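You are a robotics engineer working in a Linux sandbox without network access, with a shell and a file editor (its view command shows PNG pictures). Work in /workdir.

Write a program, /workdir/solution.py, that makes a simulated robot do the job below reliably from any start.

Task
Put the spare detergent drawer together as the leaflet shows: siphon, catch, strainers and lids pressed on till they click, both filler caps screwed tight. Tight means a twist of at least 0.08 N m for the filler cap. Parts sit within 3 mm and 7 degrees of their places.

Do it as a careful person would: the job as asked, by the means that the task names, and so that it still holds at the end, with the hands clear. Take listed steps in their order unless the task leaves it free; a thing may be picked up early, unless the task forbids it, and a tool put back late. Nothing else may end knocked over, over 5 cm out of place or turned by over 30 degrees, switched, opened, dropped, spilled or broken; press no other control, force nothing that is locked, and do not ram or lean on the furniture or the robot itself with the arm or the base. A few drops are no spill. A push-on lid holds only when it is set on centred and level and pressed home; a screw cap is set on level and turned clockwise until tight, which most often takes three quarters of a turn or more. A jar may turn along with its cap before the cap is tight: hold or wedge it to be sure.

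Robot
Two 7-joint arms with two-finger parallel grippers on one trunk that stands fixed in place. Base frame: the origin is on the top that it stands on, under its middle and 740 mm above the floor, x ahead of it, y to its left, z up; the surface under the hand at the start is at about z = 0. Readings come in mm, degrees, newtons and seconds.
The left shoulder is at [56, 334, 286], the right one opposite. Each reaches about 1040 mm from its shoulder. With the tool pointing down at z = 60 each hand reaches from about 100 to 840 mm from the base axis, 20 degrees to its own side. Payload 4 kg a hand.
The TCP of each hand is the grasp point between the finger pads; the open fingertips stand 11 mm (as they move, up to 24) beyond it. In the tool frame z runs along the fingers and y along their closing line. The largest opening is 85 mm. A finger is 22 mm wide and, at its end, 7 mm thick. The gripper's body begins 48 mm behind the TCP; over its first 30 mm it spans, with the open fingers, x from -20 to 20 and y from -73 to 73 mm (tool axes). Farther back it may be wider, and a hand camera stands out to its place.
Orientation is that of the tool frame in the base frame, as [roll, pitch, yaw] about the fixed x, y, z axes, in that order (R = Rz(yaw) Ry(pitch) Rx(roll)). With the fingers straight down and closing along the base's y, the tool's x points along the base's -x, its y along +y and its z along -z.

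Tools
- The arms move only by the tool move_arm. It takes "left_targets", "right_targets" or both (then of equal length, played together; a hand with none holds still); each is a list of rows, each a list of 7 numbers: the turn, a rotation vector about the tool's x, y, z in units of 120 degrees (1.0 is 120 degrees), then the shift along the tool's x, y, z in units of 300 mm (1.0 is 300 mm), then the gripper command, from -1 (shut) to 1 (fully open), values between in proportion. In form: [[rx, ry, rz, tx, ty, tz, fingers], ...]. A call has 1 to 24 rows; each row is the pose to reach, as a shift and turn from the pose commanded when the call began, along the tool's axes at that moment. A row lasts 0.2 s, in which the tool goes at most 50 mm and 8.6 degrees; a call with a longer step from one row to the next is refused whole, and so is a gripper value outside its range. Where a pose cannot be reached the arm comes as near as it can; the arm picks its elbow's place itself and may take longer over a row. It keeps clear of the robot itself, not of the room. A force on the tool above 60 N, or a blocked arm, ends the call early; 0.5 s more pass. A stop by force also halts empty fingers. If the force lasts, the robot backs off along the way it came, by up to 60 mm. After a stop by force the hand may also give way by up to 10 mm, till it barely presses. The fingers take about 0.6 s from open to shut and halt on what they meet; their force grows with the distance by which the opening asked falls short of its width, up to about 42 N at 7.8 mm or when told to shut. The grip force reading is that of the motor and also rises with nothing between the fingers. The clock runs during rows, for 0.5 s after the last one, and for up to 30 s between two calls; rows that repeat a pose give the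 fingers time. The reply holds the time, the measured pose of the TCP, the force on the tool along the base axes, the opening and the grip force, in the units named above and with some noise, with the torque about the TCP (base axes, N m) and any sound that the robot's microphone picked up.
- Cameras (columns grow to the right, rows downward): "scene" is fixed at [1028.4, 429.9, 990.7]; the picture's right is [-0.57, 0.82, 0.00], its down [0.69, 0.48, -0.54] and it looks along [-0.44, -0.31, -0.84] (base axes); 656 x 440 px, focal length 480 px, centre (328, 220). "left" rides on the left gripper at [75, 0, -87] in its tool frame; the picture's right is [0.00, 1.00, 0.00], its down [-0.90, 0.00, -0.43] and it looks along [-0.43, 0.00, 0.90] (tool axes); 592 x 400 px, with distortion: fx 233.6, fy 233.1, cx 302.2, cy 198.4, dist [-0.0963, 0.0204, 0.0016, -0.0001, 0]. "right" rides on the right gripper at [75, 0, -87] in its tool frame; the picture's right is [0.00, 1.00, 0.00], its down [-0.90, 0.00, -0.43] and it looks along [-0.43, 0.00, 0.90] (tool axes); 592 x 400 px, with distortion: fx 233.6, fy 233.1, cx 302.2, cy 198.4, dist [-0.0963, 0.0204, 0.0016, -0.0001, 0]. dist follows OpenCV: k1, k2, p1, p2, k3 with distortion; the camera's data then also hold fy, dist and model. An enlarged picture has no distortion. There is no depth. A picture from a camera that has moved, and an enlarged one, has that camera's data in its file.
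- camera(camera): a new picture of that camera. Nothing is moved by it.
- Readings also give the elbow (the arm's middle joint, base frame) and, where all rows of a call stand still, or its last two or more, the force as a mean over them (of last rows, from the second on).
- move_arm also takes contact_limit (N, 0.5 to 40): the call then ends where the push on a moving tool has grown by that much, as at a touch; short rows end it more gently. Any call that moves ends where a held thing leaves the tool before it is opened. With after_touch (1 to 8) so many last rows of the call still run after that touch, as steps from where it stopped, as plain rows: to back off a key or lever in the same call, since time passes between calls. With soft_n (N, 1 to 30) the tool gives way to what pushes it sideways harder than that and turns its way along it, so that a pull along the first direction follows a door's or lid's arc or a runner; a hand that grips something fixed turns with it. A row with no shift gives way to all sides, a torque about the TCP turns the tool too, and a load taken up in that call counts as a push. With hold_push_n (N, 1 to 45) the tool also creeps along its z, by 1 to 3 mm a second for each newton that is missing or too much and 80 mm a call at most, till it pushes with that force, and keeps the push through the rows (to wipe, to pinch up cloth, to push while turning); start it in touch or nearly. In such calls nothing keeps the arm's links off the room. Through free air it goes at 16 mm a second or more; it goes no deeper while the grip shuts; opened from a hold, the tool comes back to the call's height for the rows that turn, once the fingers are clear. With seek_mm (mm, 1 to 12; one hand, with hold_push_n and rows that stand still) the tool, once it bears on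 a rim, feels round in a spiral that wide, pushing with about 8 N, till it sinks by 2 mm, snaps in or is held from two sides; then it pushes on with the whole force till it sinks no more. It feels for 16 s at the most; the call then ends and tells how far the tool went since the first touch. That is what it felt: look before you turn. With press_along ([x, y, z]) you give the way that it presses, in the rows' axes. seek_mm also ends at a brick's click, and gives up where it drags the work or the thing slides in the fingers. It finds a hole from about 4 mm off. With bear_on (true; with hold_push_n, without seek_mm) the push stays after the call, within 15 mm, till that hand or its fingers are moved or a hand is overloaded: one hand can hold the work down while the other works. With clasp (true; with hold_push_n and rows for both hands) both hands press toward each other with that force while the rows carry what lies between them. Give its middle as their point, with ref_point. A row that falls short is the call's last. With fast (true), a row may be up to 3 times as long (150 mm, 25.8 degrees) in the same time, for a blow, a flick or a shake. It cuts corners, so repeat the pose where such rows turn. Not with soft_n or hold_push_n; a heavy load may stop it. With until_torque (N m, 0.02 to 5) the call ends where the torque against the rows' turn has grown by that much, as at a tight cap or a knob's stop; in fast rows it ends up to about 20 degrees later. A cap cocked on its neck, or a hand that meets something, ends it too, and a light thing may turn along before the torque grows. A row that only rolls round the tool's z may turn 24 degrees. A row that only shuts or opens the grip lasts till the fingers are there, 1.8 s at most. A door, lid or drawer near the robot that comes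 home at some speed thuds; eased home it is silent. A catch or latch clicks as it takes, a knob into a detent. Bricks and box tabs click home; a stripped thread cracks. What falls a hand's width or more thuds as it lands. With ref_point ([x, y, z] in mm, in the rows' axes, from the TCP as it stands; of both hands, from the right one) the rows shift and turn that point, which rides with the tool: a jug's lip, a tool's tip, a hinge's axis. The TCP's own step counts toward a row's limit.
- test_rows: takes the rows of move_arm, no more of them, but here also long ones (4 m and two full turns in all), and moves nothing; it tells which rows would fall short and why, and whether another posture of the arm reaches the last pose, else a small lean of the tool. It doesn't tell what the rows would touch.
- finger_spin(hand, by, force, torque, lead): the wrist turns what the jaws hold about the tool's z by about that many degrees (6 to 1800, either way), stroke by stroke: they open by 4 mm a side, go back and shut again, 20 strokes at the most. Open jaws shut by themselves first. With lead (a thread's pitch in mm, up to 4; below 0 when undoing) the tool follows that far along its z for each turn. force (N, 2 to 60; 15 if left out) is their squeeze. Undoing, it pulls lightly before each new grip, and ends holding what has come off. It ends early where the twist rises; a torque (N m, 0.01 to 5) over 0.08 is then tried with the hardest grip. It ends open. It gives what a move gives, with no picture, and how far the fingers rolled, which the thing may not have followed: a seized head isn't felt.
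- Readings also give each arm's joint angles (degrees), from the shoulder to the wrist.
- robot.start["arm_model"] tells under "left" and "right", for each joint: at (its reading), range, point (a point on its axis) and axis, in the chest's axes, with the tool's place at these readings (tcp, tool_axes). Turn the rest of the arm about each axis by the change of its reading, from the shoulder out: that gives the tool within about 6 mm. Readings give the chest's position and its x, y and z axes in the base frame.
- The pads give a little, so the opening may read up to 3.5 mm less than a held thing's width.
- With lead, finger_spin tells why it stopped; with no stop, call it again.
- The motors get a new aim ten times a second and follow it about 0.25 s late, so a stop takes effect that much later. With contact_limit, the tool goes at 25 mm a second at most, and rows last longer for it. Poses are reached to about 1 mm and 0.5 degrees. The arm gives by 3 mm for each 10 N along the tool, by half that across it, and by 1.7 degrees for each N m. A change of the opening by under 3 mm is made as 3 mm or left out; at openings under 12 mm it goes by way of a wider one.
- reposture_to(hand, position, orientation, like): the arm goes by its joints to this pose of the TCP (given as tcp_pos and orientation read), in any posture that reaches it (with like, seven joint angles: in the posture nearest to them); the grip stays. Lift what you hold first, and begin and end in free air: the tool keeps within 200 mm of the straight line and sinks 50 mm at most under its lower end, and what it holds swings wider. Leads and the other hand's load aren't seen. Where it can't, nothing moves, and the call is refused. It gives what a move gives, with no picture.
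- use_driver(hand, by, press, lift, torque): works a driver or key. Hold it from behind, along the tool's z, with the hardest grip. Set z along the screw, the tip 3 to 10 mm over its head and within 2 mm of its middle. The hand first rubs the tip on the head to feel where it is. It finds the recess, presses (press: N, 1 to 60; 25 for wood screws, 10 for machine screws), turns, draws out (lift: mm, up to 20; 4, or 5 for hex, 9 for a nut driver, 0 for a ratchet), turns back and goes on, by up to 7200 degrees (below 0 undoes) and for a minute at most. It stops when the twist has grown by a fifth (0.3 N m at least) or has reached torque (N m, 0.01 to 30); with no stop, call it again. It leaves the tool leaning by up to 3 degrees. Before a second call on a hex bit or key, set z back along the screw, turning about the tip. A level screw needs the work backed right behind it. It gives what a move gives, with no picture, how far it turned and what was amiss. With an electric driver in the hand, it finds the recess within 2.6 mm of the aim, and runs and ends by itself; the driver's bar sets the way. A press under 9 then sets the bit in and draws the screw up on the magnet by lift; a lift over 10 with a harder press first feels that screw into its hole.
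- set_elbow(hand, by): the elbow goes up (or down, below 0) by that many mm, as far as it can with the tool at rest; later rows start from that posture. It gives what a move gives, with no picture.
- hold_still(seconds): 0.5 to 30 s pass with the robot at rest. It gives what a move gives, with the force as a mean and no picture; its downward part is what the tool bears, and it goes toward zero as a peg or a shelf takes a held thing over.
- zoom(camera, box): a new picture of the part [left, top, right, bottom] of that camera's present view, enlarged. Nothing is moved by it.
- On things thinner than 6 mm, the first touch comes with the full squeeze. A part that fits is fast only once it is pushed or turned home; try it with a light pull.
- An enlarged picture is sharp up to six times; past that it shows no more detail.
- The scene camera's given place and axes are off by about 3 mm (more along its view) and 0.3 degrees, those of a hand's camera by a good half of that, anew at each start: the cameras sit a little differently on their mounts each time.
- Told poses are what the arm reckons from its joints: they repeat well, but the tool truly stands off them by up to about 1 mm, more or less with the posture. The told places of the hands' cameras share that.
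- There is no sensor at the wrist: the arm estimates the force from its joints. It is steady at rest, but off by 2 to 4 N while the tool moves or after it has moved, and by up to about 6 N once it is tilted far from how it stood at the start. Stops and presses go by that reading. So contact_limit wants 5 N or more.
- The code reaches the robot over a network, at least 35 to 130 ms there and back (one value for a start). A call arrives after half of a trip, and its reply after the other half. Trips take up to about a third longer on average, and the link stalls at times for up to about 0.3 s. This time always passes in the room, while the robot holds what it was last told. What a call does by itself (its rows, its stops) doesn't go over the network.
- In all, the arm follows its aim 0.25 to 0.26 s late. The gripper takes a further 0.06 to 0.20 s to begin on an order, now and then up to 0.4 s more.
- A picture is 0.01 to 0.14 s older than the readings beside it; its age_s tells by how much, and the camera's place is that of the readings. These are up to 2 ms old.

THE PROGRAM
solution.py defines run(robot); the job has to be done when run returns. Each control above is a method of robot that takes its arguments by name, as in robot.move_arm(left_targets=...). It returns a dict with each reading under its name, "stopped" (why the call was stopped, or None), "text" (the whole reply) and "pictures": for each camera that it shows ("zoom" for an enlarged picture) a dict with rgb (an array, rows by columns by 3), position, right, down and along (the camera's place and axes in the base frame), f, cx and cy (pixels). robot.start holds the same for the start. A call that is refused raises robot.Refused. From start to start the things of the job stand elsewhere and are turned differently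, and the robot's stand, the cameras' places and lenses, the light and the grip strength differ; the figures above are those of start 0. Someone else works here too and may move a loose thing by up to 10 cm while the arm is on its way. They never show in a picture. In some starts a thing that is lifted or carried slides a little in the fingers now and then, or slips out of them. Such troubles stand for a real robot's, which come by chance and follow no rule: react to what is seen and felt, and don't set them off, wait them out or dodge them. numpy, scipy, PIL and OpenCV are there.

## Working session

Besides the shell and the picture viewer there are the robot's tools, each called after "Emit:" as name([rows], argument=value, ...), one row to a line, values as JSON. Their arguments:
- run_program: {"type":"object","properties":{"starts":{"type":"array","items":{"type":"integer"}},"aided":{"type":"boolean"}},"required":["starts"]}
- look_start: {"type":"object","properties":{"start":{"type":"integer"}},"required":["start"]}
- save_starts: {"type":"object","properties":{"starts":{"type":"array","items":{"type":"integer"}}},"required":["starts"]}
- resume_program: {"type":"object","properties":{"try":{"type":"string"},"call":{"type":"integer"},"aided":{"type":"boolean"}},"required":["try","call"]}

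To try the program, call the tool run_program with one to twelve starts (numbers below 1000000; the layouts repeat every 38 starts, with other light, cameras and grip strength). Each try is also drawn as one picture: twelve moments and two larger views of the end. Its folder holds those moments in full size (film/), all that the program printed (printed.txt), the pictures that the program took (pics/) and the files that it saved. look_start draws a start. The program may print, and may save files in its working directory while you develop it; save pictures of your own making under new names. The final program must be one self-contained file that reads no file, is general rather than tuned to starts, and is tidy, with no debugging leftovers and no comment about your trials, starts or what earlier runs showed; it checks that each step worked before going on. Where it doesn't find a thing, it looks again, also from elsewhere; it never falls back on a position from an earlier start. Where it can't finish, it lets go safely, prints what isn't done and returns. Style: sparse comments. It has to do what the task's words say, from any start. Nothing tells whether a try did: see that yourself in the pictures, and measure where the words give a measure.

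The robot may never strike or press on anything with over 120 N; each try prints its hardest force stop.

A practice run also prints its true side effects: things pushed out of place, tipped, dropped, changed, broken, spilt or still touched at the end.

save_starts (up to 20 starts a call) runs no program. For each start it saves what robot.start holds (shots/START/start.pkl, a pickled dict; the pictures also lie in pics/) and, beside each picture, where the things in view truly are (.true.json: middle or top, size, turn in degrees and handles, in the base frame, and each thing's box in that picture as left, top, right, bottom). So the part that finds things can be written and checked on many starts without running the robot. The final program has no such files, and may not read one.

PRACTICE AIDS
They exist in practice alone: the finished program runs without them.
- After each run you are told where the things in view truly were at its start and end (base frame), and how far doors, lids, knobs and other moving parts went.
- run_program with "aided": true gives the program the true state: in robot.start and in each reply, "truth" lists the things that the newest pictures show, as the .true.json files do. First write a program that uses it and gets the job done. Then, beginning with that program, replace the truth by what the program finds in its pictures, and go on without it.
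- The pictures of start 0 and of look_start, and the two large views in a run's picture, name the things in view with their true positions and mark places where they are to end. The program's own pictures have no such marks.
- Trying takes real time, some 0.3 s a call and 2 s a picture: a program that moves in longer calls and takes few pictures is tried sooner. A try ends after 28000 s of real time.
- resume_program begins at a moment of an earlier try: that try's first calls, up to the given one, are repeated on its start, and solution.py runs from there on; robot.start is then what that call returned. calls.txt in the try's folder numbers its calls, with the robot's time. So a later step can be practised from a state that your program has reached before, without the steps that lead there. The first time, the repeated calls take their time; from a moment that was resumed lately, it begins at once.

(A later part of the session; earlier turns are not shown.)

View /tmp/m.png

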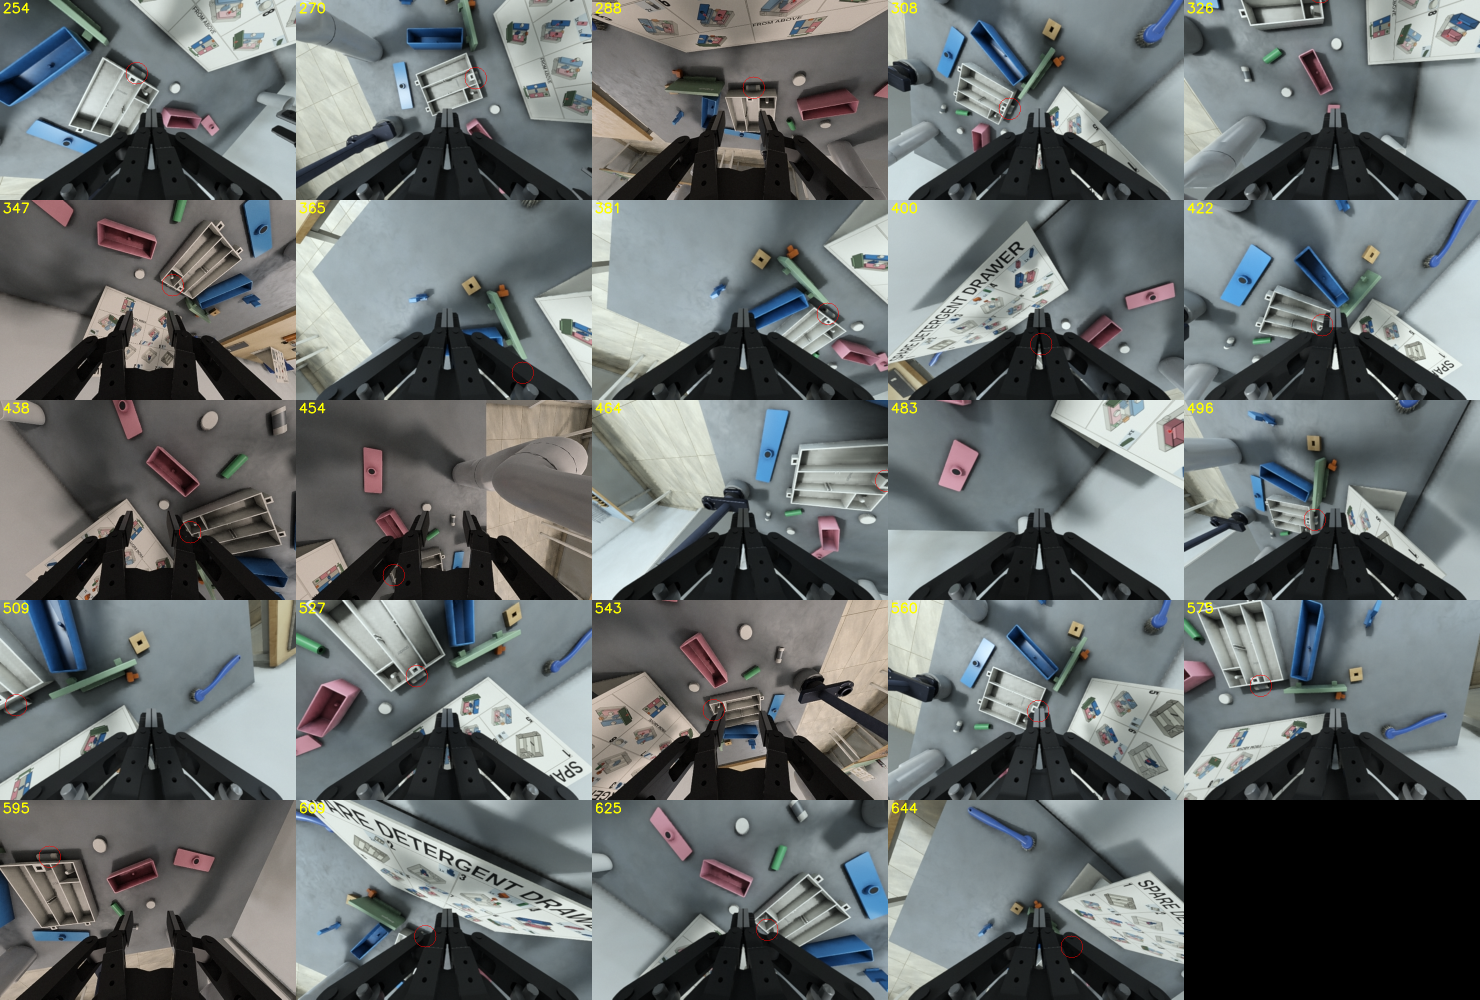

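```bash
cd /workdir && cat src/c_vision.py | sed -n 1,188p; sed -n 1,75p src/b_parts.py; cat dev/off.py
```

```text
# ---------------------------------------------------------------- pictures and edge fitting

class View:
    """An undistorted picture with its camera's pose."""

    def __init__(self, picture, mount=np.eye(4), blockers=(), balance=(1, 1, 1)):
        axes = np.array([picture['right'], picture['down'], picture['along']], float).T
        self.told = pose(Rotation.from_matrix(axes).as_matrix(), picture['position'])
        self.T = self.told @ mount
        self.f, self.centre = picture['f'], np.array([picture['cx'], picture['cy']]) - 0.5
        self.rgb = np.asarray(picture['rgb'], np.float32) * np.float32(balance)
        self.size = np.array(self.rgb.shape[1::-1])
        self.blockers = list(blockers)
        self.blurs = {}

    @property
    def eye(self):
        return self.T[:3, 3]

    def project(self, points):
        q = (points - self.eye) @ self.T[:3, :3]
        return self.centre + self.f * q[..., :2] / np.maximum(q[..., 2:], 1e-3)

    def rays(self, pixels):
        q = (np.asarray(pixels, float) - self.centre) / self.f
        return unit(np.concatenate([q, np.ones(q.shape[:-1] + (1,))], -1) @ self.T[:3, :3].T)

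    def on_level(self, pixels, z):
        rays = self.rays(pixels)
        return self.eye + rays * ((z - self.eye[2]) / np.minimum(rays[..., 2], -1e-3))[..., None]

    def inside(self, pixels, border=2):
        return ((pixels > border) & (pixels < self.size - 1 - border)).all(-1)

    def sees(self, points, others=()):
        seen = self.inside(self.project(points))
        for shape, T in self.blockers + list(others):
            back = inverse(T)
            eye, local = apply(back, self.eye), apply(back, points)
            ray = local - eye
            t = np.clip(ray @ (shape.middle - eye) / (ray * ray).sum(1), 0, 1)
            near = seen & (np.linalg.norm(eye + t[:, None] * ray - shape.middle, axis=1) < shape.reach)
            if near.any():
                seen[near] = ~shape.hides(eye, local[near])
        return seen

    def colours(self, pixels, blur=0.8):
        blur = round(blur * 2) / 2 or 0.5
        if blur not in self.blurs:
            self.blurs[blur] = cv2.GaussianBlur(self.rgb, (0, 0), blur)
        flat = np.asarray(pixels, np.float32).reshape(len(pixels), -1, 2)
        found = cv2.remap(self.blurs[blur], flat, None, cv2.INTER_LINEAR, borderMode=cv2.BORDER_REPLICATE)
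        return found.reshape(np.shape(pixels)[:-1] + (3,))


def edge_peaks(view, pixels, normals, reach, tint, outline):
    """Along each normal: the offsets (px) and strengths of the four clearest edges."""
    step = max(0.75, reach / 24)
    count = int(np.ceil(reach / step)) + 4
    offsets = np.arange(-count, count + 1) * step
    lines = pixels[:, None] + normals[:, None] * offsets[:, None]
    aside = normals[:, None, ::-1] * (1, -1) * max(1.5, step)
    profile = sum(view.colours(lines + k * aside, max(1.0, 0.6 * step)) for k in (-1, 0, 1)) / 3
    inner, outer = profile[:, :-4], profile[:, 4:]
    change = gaussian_filter1d(profile, 0.8, axis=1, order=1)[:, 2:-2] * 4
    grey = change.mean(-1)
    slope = np.sqrt(grey ** 2 + 3 * ((change - grey[..., None]) ** 2).sum(-1))
    contrast = slope / ((inner + outer).mean(-1) / 2 + 25)
    left, mid, right = slope[:, :-2], slope[:, 1:-1], slope[:, 2:]
    where = offsets[3:-3] + step * np.clip(0.5 * (left - right) / np.minimum(left - 2 * mid + right, -1e-6), -1, 1)
    contrast = contrast[:, 1:-1]
    strength = ((mid > left) & (mid >= right)) * contrast ** 2 / (contrast ** 2 + 0.045 ** 2)
    strength *= np.clip(contrast / (0.3 * contrast.max(1, keepdims=True) + 1e-6), 0.3, 1)
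    if tint is not None:
        fall = np.clip(0.5 + (tint(inner) - tint(outer))[:, 1:-1] * 3, 0, 1)
        strength *= np.where(outline[:, None], 0.3 + 0.7 * fall, 0.65)
    best = np.argsort(-strength, axis=1)[:, :4]
    return np.take_along_axis(where, best, 1), np.take_along_axis(strength, best, 1)


class Edges:
    """A shape's visible edge points in some views, with the picture edges found near them (mm)."""

    def __init__(self, shape, T, views, reach, tint=None, others=(), most=260):
        parts, about = [], apply(T, shape.middle)
        for index, view in enumerate(views):
            at, along, out, length, rim = shape.edges_from(apply(inverse(T), view.eye))
            at, along, out = apply(T, at), along @ T[:3, :3].T, out @ T[:3, :3].T
            keep = np.flatnonzero(view.sees(at, others) & (at[:, 2] > -3))
            if len(keep) < 4:
                continue
            thin = max(1.0, len(keep) / most)
            keep = keep[(np.arange(int(len(keep) / thin)) * thin).astype(int)]
            at, along, out, length, rim = at[keep], along[keep], out[keep], length[keep] * thin, rim[keep]
            pixels = view.project(at)
            normal = unit(view.project(at + 0.1 * along) - pixels)[:, ::-1] * (1, -1)
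            moved = (view.project(at + 0.1 * out) - pixels) * 10
            scale = (normal * moved).sum(1)
            normal, scale = normal * np.sign(scale)[:, None], np.abs(scale)
            pixel = 1 / np.median(scale)
            offsets, strength = edge_peaks(view, pixels, normal, max(4.0, reach / pixel), tint, rim)
            parts.append((at, out, length, offsets / scale[:, None], strength,
                          np.full(len(at), pixel), np.full(len(at), index)))
        self.count = sum(len(p[0]) for p in parts)
        if self.count:
            self.at, self.out, self.length, self.offsets, self.strength, self.pixel, self.view = (
                np.concatenate(c) for c in zip(*parts))
            self.gain = np.c_[self.out, np.cross(self.at - about, self.out)]
            self.weight = self.length / self.length.sum()

    def support(self, moves, width):
        """How well each row of moves (mm along the normals) puts the points on picture edges."""
        miss = (np.float32(self.offsets) - np.float32(moves[..., None])) / np.float32(width[:, None])
        return (np.float32(self.strength) / (1 + miss * miss) ** 2).max(-1) @ self.weight

    def matches(self, moves, width):
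        miss = self.offsets - moves[:, None]
        worth = self.strength / (1 + (miss / width[:, None]) ** 2) ** 2
        best = worth.argmax(1)[:, None]
        return np.take_along_axis(miss, best, 1)[:, 0], np.take_along_axis(worth, best, 1)[:, 0]


class Fit:
    """A pose, how well the edges in sight support it, and their length against the shape's size."""

    def __init__(self, T, score=0.0, seen=0.0):
        self.T, self.score, self.seen, self.worth = T, score, seen, 0.0


def spread(shift=(0, 0, 0), swing=(0, 0, 0), axes=np.eye(3)):
    """Standard deviations (mm, degrees) along and about some axes, as columns of twists."""
    columns = np.zeros((6, 6))
    columns[:3, :3] = axes * np.broadcast_to(shift, 3)
    columns[3:, 3:] = axes * np.radians(np.broadcast_to(swing, 3))
    return columns[:, np.abs(columns).sum(0) > 0]


def fit(shape, start, views, prior, tint=None, others=(), wobble=0.0):
    """Move a shape from its start pose, within the prior, until its edges lie on those of the views.

    Each view may stand off its reckoned place by about wobble mm.
    """
    about = apply(start, shape.middle)
    size = prior.shape[1]
    lever = np.r_[1, 1, 1, [0.8 * shape.reach] * 3]
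    reach = 2.5 * np.sqrt(((prior * lever[:, None]) ** 2).sum(1)).max() + 2 * wobble
    x = np.zeros(size + (3 * len(views) if wobble else 0))
    random = np.random.default_rng(1)
    fine = 0
    for _ in range(8):
        edges = Edges(shape, twisted(start, prior @ x[:size], about), views, reach, tint, others)
        if edges.count < 8:
            return Fit(start)
        gain = edges.gain @ prior
        floor = np.maximum(1.3 * edges.pixel, 0.3)
        if reach > 4 * np.median(floor) + 2 * wobble:
            mean, cloud = np.zeros(size), random.normal(size=(150 * size, size))
            cloud *= min(1.3, 0.5 * reach / (np.abs(gain).sum(1).mean() / 2 + 1e-6))
            for shrink in (4, 6, 9):
                tries = np.vstack([np.zeros(size), mean, mean + cloud])
                worth = edges.support(tries @ gain.T, np.maximum(floor + wobble, reach / shrink))
                worth -= 0.002 * ((tries + x[:size]) ** 2).sum(1)
                elite = tries[np.argsort(-worth)[:4 * size]]
                mean = elite[0]
                cloud = random.normal(size=(100 * size, len(elite))) @ (elite - elite.mean(0)) / np.sqrt(len(elite))
        else:
            mean = np.zeros(size)
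        if wobble:
            mine = edges.view[:, None] == np.arange(len(views))
            gain = np.c_[gain, (mine[:, :, None] * edges.out[:, None] * wobble).reshape(edges.count, -1)]
        step = np.r_[mean, x[size:]]
        base = np.r_[x[:size], np.zeros(len(x) - size)]
        noise = np.maximum(0.6 * edges.pixel, 0.1)
        for shrink in (4, 5, 6, 8, 10, 12):
            miss, worth = edges.matches(gain @ step, np.maximum(floor, reach / shrink))
            weight = worth * edges.weight * 16 * np.sqrt(len(views)) / noise ** 2
            information = (gain.T * weight) @ gain + np.eye(len(x))
            step += np.linalg.solve(information, gain.T @ (weight * miss) - base - step)
        x = base + step
        least = 4 * np.median(floor) + 2 * wobble
        fine += reach <= least
        if fine == 2:
            break
        reach = max(reach / 2.5, 0.99 * least)
    score = edges.matches(gain @ step, 1.5 * floor)[1] @ edges.weight
    return Fit(twisted(start, prior @ x[:size], about), score, edges.length.sum() / (8 * shape.reach))


# ---------------------------------------------------------------- the gripper and the things (mm)

def fingertip(opening):
    """How far the fingertips stand beyond the TCP."""
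    return np.sqrt(57.5 ** 2 - (opening / 2 - 5.7) ** 2) - 33


def pad_spans(opening, play=0.0):
    tip = fingertip(opening)
    return [(22, (s * opening / 2, s * (opening / 2 + play + thick)), (tip - 38, tip - short))
            for s in (1, -1) for thick, short in ((7, 0), (13.5, 6.5))]


@functools.cache
def finger_shape(opening):
    """What the gripper hides from a camera."""
    tip, y = fingertip(opening), opening / 2
    outline = [(y, tip - 36), (y + 15, tip - 36), (y + 35, tip - 44), (min(y, 8), -58), (73, -70), (73, -97), (8, -97)]
    links = [Solid([(x, s * y, z) for x in (-19, 19) for y, z in outline]) for s in (1, -1)]
    return Shape([block(*span) for span in pad_spans(opening)] + links + [block(46, 70, (-100, -47))], step=20)


@functools.cache
def limb_shape(length):
    return Shape([lathe([(60, -45), (104, -15), (104, length + 15), (60, length + 45)])], step=200)


@functools.cache
def gripper_boxes(opening, play=PLAY):
    """The room that the gripper needs while it opens from a hold, with a safety margin."""
    tip, wide = fingertip(opening), opening + 2 * play
    spans = pad_spans(opening, play) + [
        (31, wide + 30, (tip - 44, tip - 36)), (36, wide + 66, (tip - 56, tip - 43)),
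        (40, min(146, wide + 90), (tip - 72, tip - 56)), (40, 146, (-97, tip - 72)), (76, 84, (-185, -78)),
        ((37, 99), 30, (-125, -81)), ((-57, -30), 36, (-119, -80)), ((33, 80), 92, (-162, -141))]
    return Boxes(*zip(*(block(*span).box for span in spans)), [0.8] * 4 + [1.5, 2, 3, 4, 3, 5, 4, 5])


def pad_shape(opening):
    """The two finger pads, to find the camera's place by."""
    tip, bend = fingertip(opening), np.radians(np.linspace(0, 90, 5))
    outline = np.r_[np.c_[6.2 + 4.7 * np.cos(bend), tip - 4.7 + 4.7 * np.sin(bend)], [[10.9, tip - 37.2]]]
    pads = [Solid([(u * x, s * (opening / 2 + y), z) for x, z in outline for u in (1, -1) for y in (0, 6.6)])
            for s in (1, -1)]
    seams = [(np.array([(10.9, s * (opening / 2 + 1.5), tip - z) for z in (4.7, 37.2)]), X) for s in (1, -1)]
    return Shape(pads, seams, 1)


def holds(shape, zone, across, up, floors, places=(0,), cost=0.0, steepest=60, yaws=(0,)):
    """Grasps that close across a zone, leaning from the up direction, the pads' lowest corner on a floor."""
    low, high = np.array([(-s / 2, s / 2) if np.isscalar(s) else s for s in zone], float).T
    side, middle, width = np.cross(up, across), (low + high) / 2, (high - low) @ np.abs(across)
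    grid = np.array(list(itertools.product(*(np.arange(a, b + 0.1) if not n else [(a + b) / 2]
                                             for a, b, n in zip(low, high, across)))))
    offsets = np.array([0, -2, 2, -4, 4, -6, 6, -8, 8, -10, 10])
    for place, floor, angle, way in itertools.product(places, floors, range(-steepest, steepest + 1, 15), (1, -1)):
        ahead = turn(across, angle) @ -up
        R = np.c_[np.cross(way * across, ahead), way * across, ahead]
        tips = middle + (place + offsets[:, None]) * side + (floor + 11 * abs(ahead @ side) - middle @ up) * up
        tools = np.array([pose(R, tip - fingertip(width) * ahead) for tip in tips])
        costs = np.where(gripper_boxes(width + 2).at(tools).gap(shape.boxes) > 0, 0.04 * np.abs(offsets), np.inf)
        for k, tip in enumerate(tips):
            pad = (grid - tip) @ R
            pad = pad[(np.abs(pad[:, 0]) < 9.6) & (pad[:, 2] < -1) & (pad[:, 2] > -36)]
            span = np.linalg.norm(np.ptp(pad, axis=0)) if len(pad) else 0
            costs[k] += 30 / span if span > 5 else np.inf
        if np.isfinite(costs.min()):
            for yaw in yaws:
                yield pose(turn(Z, yaw)) @ tools[costs.argmin()], width, cost + costs.min() + 0.02 * abs(place)


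def chroma(rgb):
    logs = np.log(np.asarray(rgb, np.float32) + 6)
# offline restore of a saved state: job=state('runs/013_start22/state0070.pkl')
exec(open('/workdir/dev/lib.py').read())
import base64
os.makedirs('/tmp/w',exist_ok=True); os.chdir('/tmp/w'); exec(open('/workdir/dev/spy.py').read()); os.chdir('/workdir')
def dump(job): pass
def log(*a): print(*a)
class FakeRobot:
    class Refused(Exception): pass
def state(path): return restore(FakeRobot(),base64.b64encode(open(path,'rb').read()))
import functools
@functools.cache
def picmap(r):
    calls=[int(l.split()[0]) for l in open(r+'/calls.txt') if 'zoom' in l]
    fs=sorted(glob.glob(r+'/pics/*_zoom.json'),key=lambda f:int(f.split('/')[-1].split('_')[0]))
    return dict(zip(calls[::-1],fs[::-1]))
def pic(r,n):
    f=picmap(r)[n]; d=json.load(open(f)); d['rgb']=cv2.imread(f[:-4]+'png')[:,:,::-1]; return d
```

```bash
cd /workdir && sed -n 74,112p src/b_parts.py; export OPENBLAS_NUM_THREADS=1; ls runs/064_start117/state*.pkl | tr '\n' ' ' | sed 's/runs.064_start117.//g'; cat > /tmp/a.py <<'EOF'
exec(open('/workdir/dev/replay.py').read())
R='/workdir/runs/064_start117'
import glob
st=sorted(glob.glob(R+'/state*.pkl')); f=[s for s in st if int(s[-8:-4])<=288][-1]; print(f)
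G=groups(R,254,728); ims=[]; P=np.array([418,60,9.])
for g in G:
    if g[0] not in (254,288,509,527,579,595): continue
    job=state(f); p=next(p for p in job.parts if p.name.startswith('strainer of the det')); p.tumbled=True
    hand=job.hands[1] if g[0] in (288,595) else job.hands[0]
    views=rig(job,R,g,hand,0 if hand is job.hands[0] else 58); v=views[0]
    mask=uncovered(v,job.room.screens())
    gs=job.guesses(p,v,mask); d=[np.linalg.norm(apply(T,p.shape.middle)-P) for T in gs]
    print(g[0],len(g),'guesses',np.round(sorted(d)[:3]), 'col',v.colours(v.project(P[None]+[0,0,6])),p.kind.tint(v.colours(v.project(P[None]+[0,0,6]))))
    u=v.project(P[None])[0].astype(int); im=(255*(np.clip(v.rgb,0,255)/255)**.6).astype(np.uint8)[:,:,::-1]
    c=lambda a:cv2.resize(cv2.getRectSubPix(np.ascontiguousarray(a),(80,60),(float(u[0]),float(u[1]))),(320,240),interpolation=cv2.INTER_NEAREST)
    unlike=[t for t in job.things if t.kind.tint is not p.kind.tint and t is not job.block]
    m=uncovered(v,job.room.screens(unlike)); lk=colour_map(p.kind,v,m)[0]
    ims+=[c(im),c(cv2.cvtColor((np.nan_to_num(lk,nan=.15)*255).astype(np.uint8),cv2.COLOR_GRAY2BGR))]
    if min(d)<15:
        T=gs[int(np.argmin(d))]; w=hand.look(P+CORNERS*(50,50,20)); F=job.identify(p,[w],T); print('   ',F.score,F.worth,F.seen,apply(F.T,p.shape.middle)); ims.append(cv2.resize(_draw(w,[(p.shape,F.T)],job.room.screens([p])),(320,240)))
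    else: ims.append(ims[-1]*0)
sheet(ims,6,.8)
EOF
python3 /tmp/a.py
```

```text
def chroma(rgb):
    logs = np.log(np.asarray(rgb, np.float32) + 6)
    return logs[..., 0] - logs[..., 1], logs[..., 2] - logs[..., 1]


def hue(angle, full, width):
    """How much pixels, balanced so that the table is grey 100, look like a colour (0 to 1)."""
    c, s = np.float32(np.cos(np.radians(angle))), np.float32(np.sin(np.radians(angle)))

    def likeness(rgb):
        a, b = chroma(rgb)
        along, aside = a * c + b * s, b * c - a * s
        return np.clip(along / full, 0, 1) * np.exp(-(aside / (0.04 + width * np.abs(along))) ** 2)
    return likeness


def pale(bright, warm):
    """Likewise for things that are brighter and warmer than the table but have no colour."""
    def likeness(rgb):
        a, b = chroma(rgb)
        level = np.log(np.asarray(rgb, np.float32).mean(-1) / 100 + 0.01)
        return np.maximum(np.minimum(bright * level + warm * (a - b), 2.5 - np.hypot(a, b) / 0.1), -0.5)
    return likeness


blue, pink, orange, tan = hue(146, 0.45, 0.25), hue(10, 0.3, 0.3), hue(-54, 0.65, 0.3), hue(-64, 0.4, 0.2)
green, pale_green = hue(217, 0.45, 0.2), hue(236, 0.18, 0.25)
white, paper, cream = pale(0.8, 1.5), pale(0.8, 1.6), pale(0.15, 5)


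class Grasps:
    """Tool poses in a thing's frame, with their widths and costs."""

    def __init__(self, rows):
        self.poses, self.widths, self.costs = (np.array(column) for column in zip(*rows))


class Kind:
    """A sort of thing: shape, colour, symmetry about z, ways to lie (the usual one first) and grasps.
state0000.pkl state0011.pkl state0063.pkl state0075.pkl state0090.pkl state0096.pkl state0109.pkl state0122.pkl state0137.pkl state0199.pkl state0216.pkl state0221.pkl state0239.pkl state0252.pkl state0525.pkl state0728.pkl state0754.pkl state0759.pkl state0772.pkl state0785.pkl state0790.pkl state0803.pkl state0804.pkl state0821.pkl state0826.pkl state0827.pkl state0841.pkl state0847.pkl state0908.pkl state0937.pkl /workdir/runs/064_start117/state0252.pkl
254 15 guesses [ 91. 104. 119.] col [[57.3 58.  56.3]] [-0.4]
288 19 guesses [50. 62. 89.] col [[60.8 60.1 58.1]] [-0.3]
509 17 guesses [150. 158. 162.] col [[58.2 58.8 57. ]] [-0.4]
527 15 guesses [11. 47. 47.] col [[49.9 50.3 48.4]] [-0.5]
    0.21087872161544607 0.04736517452049416 0.5800641741403381 [409.   66.6   9. ]
595 13 guesses [27. 29. 29.] col [[62.8 63.  60.3]] [-0.3]
```

View /tmp/m.png

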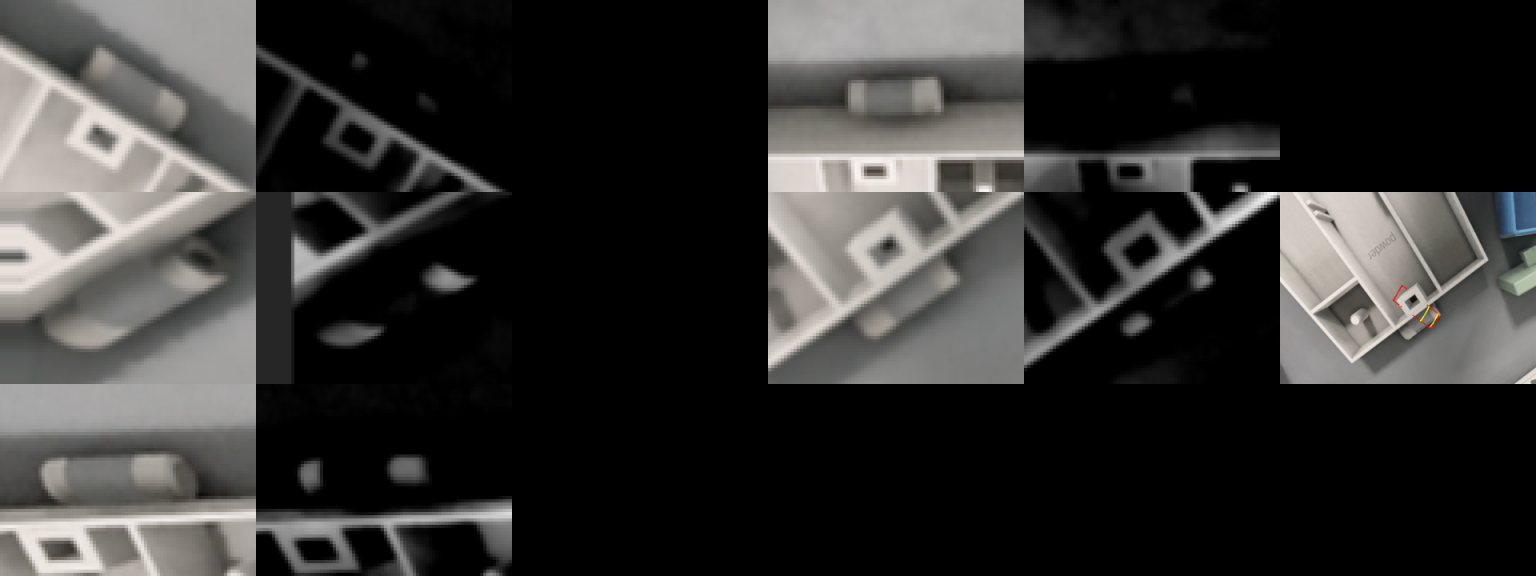

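```bash
cd /workdir && export OPENBLAS_NUM_THREADS=1; cat dev/sub.py; cat dev/lib.py | head; python3 - <<'EOF'
exec(open('/workdir/dev/sub.py').read())
sub('src/g_search.py','''        likeness -= cv2.medianBlur(levels, 2 * min(int(1.5 * size), 100) + 1) / np.float32(100) - 1
''','''        ground = cv2.medianBlur(levels, 2 * min(int(1.5 * size), 100) + 1).astype(np.float32)
        if kind.is_small:  # it may lie in a shadow that is not much larger than itself
            ground = np.minimum(ground, cv2.morphologyEx(levels, cv2.MORPH_OPEN, np.ones((int(2.5 * size),) * 2)) + 8.0)
        likeness -= ground / 100 - 1
''')
EOF
python3 /tmp/a.py
```

```text
def sub(p,*pairs):
    s=open(p).read()
    for a,b in zip(pairs[::2],pairs[1::2]):
        assert a in s,(p,a); s=s.replace(a,b)
    open(p,'w').write(s)
def between(p,a,b,new):
    s=open(p).read(); i=s.index(a); j=s.index(b,i) if b else len(s); open(p,'w').write(s[:i]+new+s[j:])
import glob,json,pickle,sys,time,os
os.chdir('/workdir'); sys.path.insert(0,'/workdir')
SRC=''.join(open(f).read() for f in sorted(glob.glob(os.environ.get('SRC','src')+'/*.py')))
open('/tmp/all.py','w').write(SRC); exec(compile(SRC,'/tmp/all.py','exec'))
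exec(open('dev/truth.py').read())
from ortho import load
from mont import mont
from lay import things as truth_of
np.set_printoptions(precision=2,suppress=True,linewidth=170)
def draw(view,items,sc=1,gam=.7,others=()):
/workdir/runs/064_start117/state0252.pkl
254 15 guesses [26. 26. 61.] col [[57.3 58.  56.3]] [-0.4]
288 19 guesses [56. 92. 92.] col [[60.8 60.1 58.1]] [-0.3]
509 17 guesses [26. 26. 96.] col [[58.2 58.8 57. ]] [-0.4]
527 15 guesses [11. 11. 24.] col [[49.9 50.3 48.4]] [-0.5]
    0.27685313725336663 -0.012083515012045274 0.47077558066141306 [417.6  69.2   9. ]
595 13 guesses [16. 28. 47.] col [[62.8 63.  60.3]] [-0.3]
```

View /tmp/m.png

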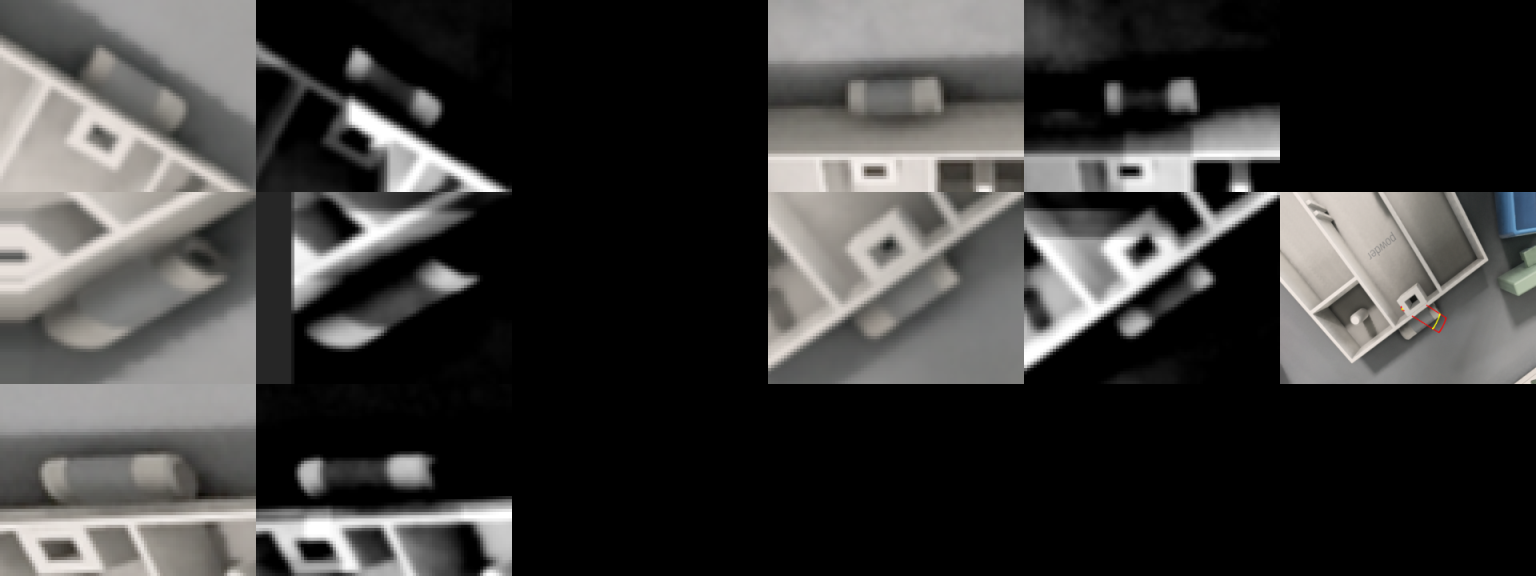

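```bash
cd /workdir && export OPENBLAS_NUM_THREADS=1; python3 - <<'EOF'
exec(open('/workdir/dev/sub.py').read())
between('src/h_sight.py','''        unlike = [t for t in self.things if t.kind.tint is not thing.kind.tint''','''    def scan(self''','''        unlike = [t for t in self.things if t.kind.tint is not thing.kind.tint and t is not self.block]
        wider, others = uncovered(whole, self.room.screens(unlike)), self.room.obstacles(clutter=False)
        spot = functools.partial(sightings, thing.kind, [whole], ways=len(thing.kind.rests))
        raised = [T for level in (25, 45, 66) for T in spot([wider], most=4, level=level)]
        raised = [T for T in raised if thing.shape.boxes.at(T).gap(others)[0] < 12]
        return spot([mask], most=4) + spot([wider], most=8) + raised

''')
EOF
python3 /tmp/a.py; grep -n "strainer" -i src/b_parts.py | head -20
```

```text
/workdir/runs/064_start117/state0252.pkl
254 15 guesses [ 4. 26. 26.] col [[57.3 58.  56.3]] [-0.4]
    0.5371927820084592 0.2473340676911862 1.0005432764281985 [420.2  59.1   9. ]
288 19 guesses [56. 84. 89.] col [[60.8 60.1 58.1]] [-0.3]
509 17 guesses [ 4.  6. 19.] col [[58.2 58.8 57. ]] [-0.4]
    0.47893496418841736 0.1218241634684837 0.9792086610576768 [420.6  61.4   9. ]
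527 15 guesses [ 4.  4. 11.] col [[49.9 50.3 48.4]] [-0.5]
    0.6102365322131916 0.287853628037103 0.7669056265159472 [420.9  60.4   9. ]
595 13 guesses [ 7.  7. 16.] col [[62.8 63.  60.3]] [-0.3]
    0.5033690037036002 0.18810112452722152 0.9693239529849326 [418.8  61.9   9. ]
317:    tray, strainer, cap = Thing('tray', tray_kind()), tube_kind(18, 48, white, (8, 34)), cap_kind()
328:        *(Thing(f'strainer of the {tank.name}', strainer, tank, (0, 0, 4.4), 12.1, (1.0, 1.0), 'click')
```

View /tmp/m.png

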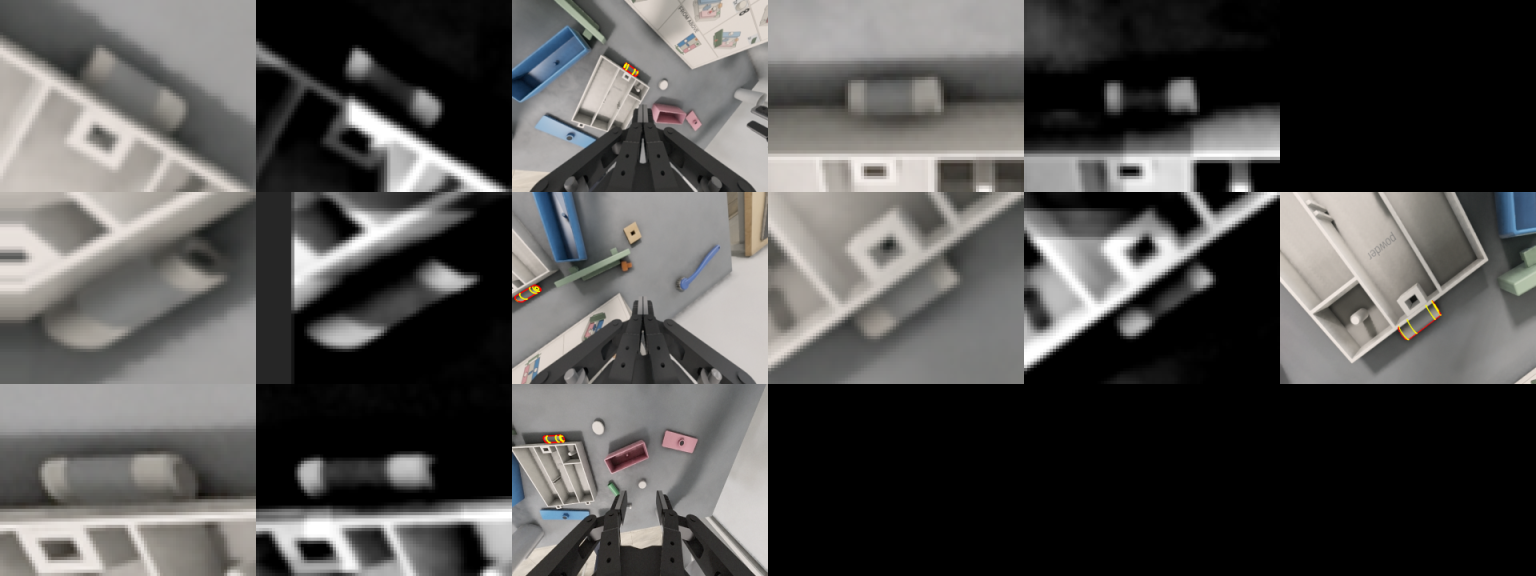

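```bash
cd /workdir && export OPENBLAS_NUM_THREADS=1; cat > /tmp/b.py <<'EOF'
exec(open('/workdir/dev/replay.py').read())
R='/workdir/runs/064_start117'; P=np.array([418,60,9.])
g=next(g for g in groups(R,254,728) if g[0]==288)
job=state(R+'/state0252.pkl'); p=next(p for p in job.parts if p.name.startswith('strainer of the det')); p.tumbled=True
hand=job.hands[1]; views=rig(job,R,g,hand,85); v=views[0]; mask=uncovered(v,job.room.screens())
gs=sightings(p.kind,[v],[mask],3,12); print([apply(T,p.shape.middle).round() for T in gs], v.eye, [(t.name,t.known) for t in job.things if not t.known])
lk,bl=colour_map(p.kind,v,mask)
sheet([_draw(v,[(p.shape,T) for T in gs]),cv2.cvtColor((np.nan_to_num(lk,nan=.15)*255).astype(np.uint8),cv2.COLOR_GRAY2BGR)],2,1.3)
EOF
python3 /tmp/b.py
```

```text
[array([413., -24.,   9.]), array([ 429., -106.,    9.]), array([ 406., -102.,    9.]), array([425., -28.,  24.]), array([ 425., -106.,    9.]), array([417., -78.,  24.]), array([304., 210.,   9.]), array([304., 210.,   9.]), array([ 406., -102.,    9.]), array([429., -47.,   9.]), array([320., 203.,  24.]), array([429., -28.,  24.])] [614.4  23.  310.1] [('strainer of the detergent tank', False)]
```

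View /tmp/m.png

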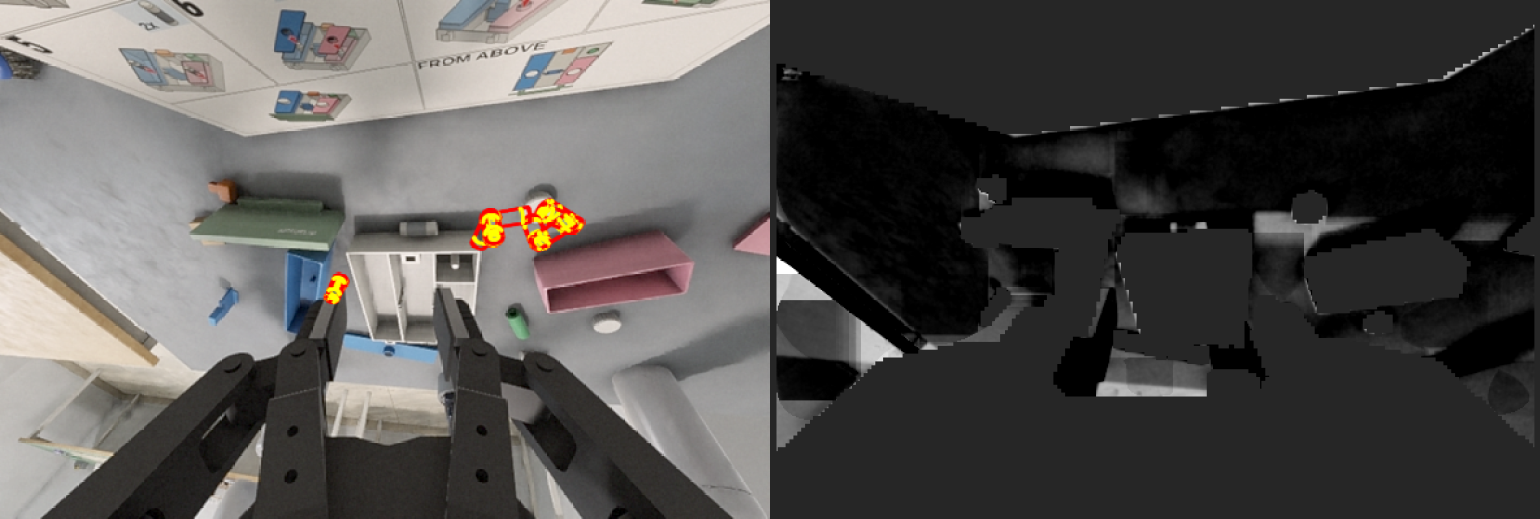

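```bash
cd /workdir && export OPENBLAS_NUM_THREADS=1; python3 - <<'EOF'
exec(open('/workdir/dev/sub.py').read())
sub('src/g_search.py','''        if kind.is_small:  # it may lie in a shadow that is not much larger than itself
            ground = np.minimum(ground, cv2.morphologyEx(levels, cv2.MORPH_OPEN, np.ones((int(2.5 * size),) * 2)) + 8.0)
''','''        if shaded:  # it may lie in a shadow that is not much wider than itself
            width = int(1.5 * np.median(kind.shape.high - kind.shape.low) * size / kind.shape.reach)
            ground = np.minimum(ground, cv2.morphologyEx(levels, cv2.MORPH_OPEN, np.ones((width, width))) + 8.0)
''','def colour_map(kind, view, mask):','def colour_map(kind, view, mask, shaded):',
'most=8, level=0.0):','most=8, level=0.0, shaded=False):','colour_map(kind, view, mask) for','colour_map(kind, view, mask, shaded) for')
sub('src/h_sight.py','spot([mask], most=4)','spot([mask], most=4, shaded=True)')
sub('/tmp/a.py','colour_map(p.kind,v,m)','colour_map(p.kind,v,m,True)')
sub('/tmp/b.py','colour_map(p.kind,v,mask)','colour_map(p.kind,v,mask,True)','3,12)','3,5,shaded=True)')
sub('dev/e26.py','T,25): poses','T,19): poses')
EOF
python3 /tmp/a.py; python3 /tmp/b.py; grep -rn "colour_map" dev/*.py | head
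```

```text
/workdir/runs/064_start117/state0252.pkl
254 15 guesses [ 4. 21. 21.] col [[57.3 58.  56.3]] [-0.4]
    0.5371927820084592 0.2473340676911862 1.0005432764281985 [420.2  59.1   9. ]
288 19 guesses [50. 62. 89.] col [[60.8 60.1 58.1]] [-0.3]
509 17 guesses [ 4.  6. 19.] col [[58.2 58.8 57. ]] [-0.4]
    0.47893496418841736 0.1218241634684837 0.9792086610576768 [420.6  61.4   9. ]
527 15 guesses [4. 4. 7.] col [[49.9 50.3 48.4]] [-0.5]
    0.6102365322131916 0.287853628037103 0.7669056265159472 [420.9  60.4   9. ]
595 13 guesses [ 7.  7. 16.] col [[62.8 63.  60.3]] [-0.3]
    0.5033690037036002 0.18810112452722152 0.9693239529849326 [418.8  61.9   9. ]
[array([-70., 136.,   9.]), array([101., 253.,   9.]), array([101., 238.,   9.]), array([ 90., 257.,   9.]), array([203., 195.,   9.])] [614.4  23.  310.1] [('strainer of the detergent tank', False)]
```

View /tmp/m.png

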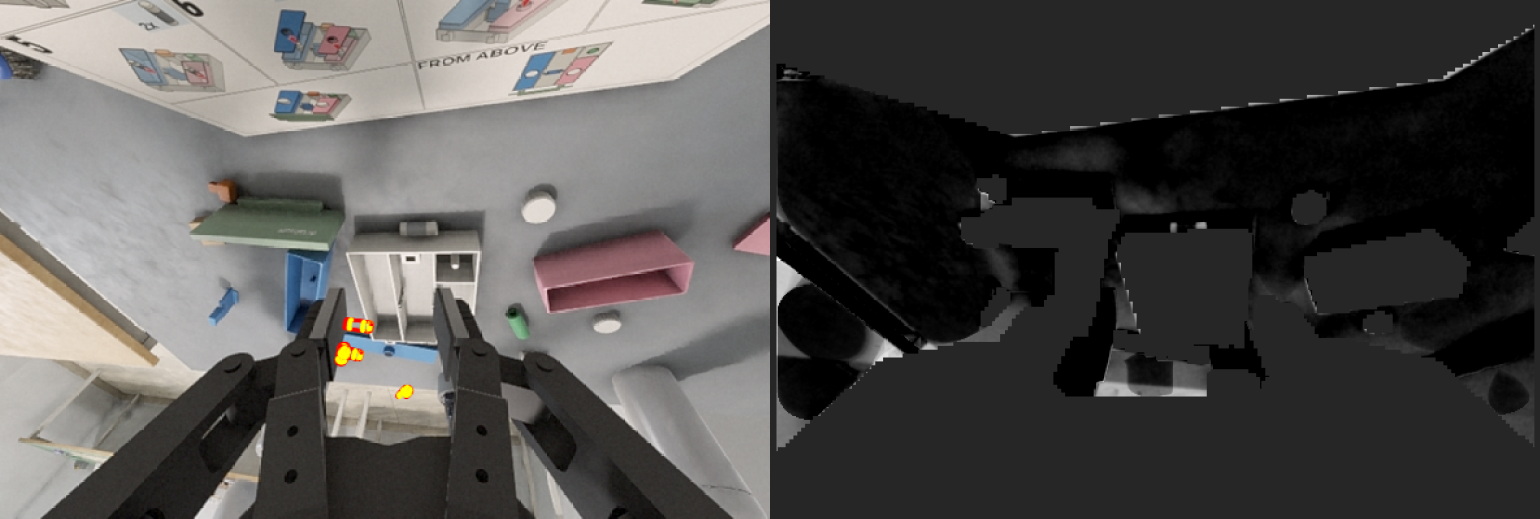

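```bash
cd /workdir && python3 dev/build.py dev/spy.py dev/e20.py dev/e26.py
```

```text
(no output)
```

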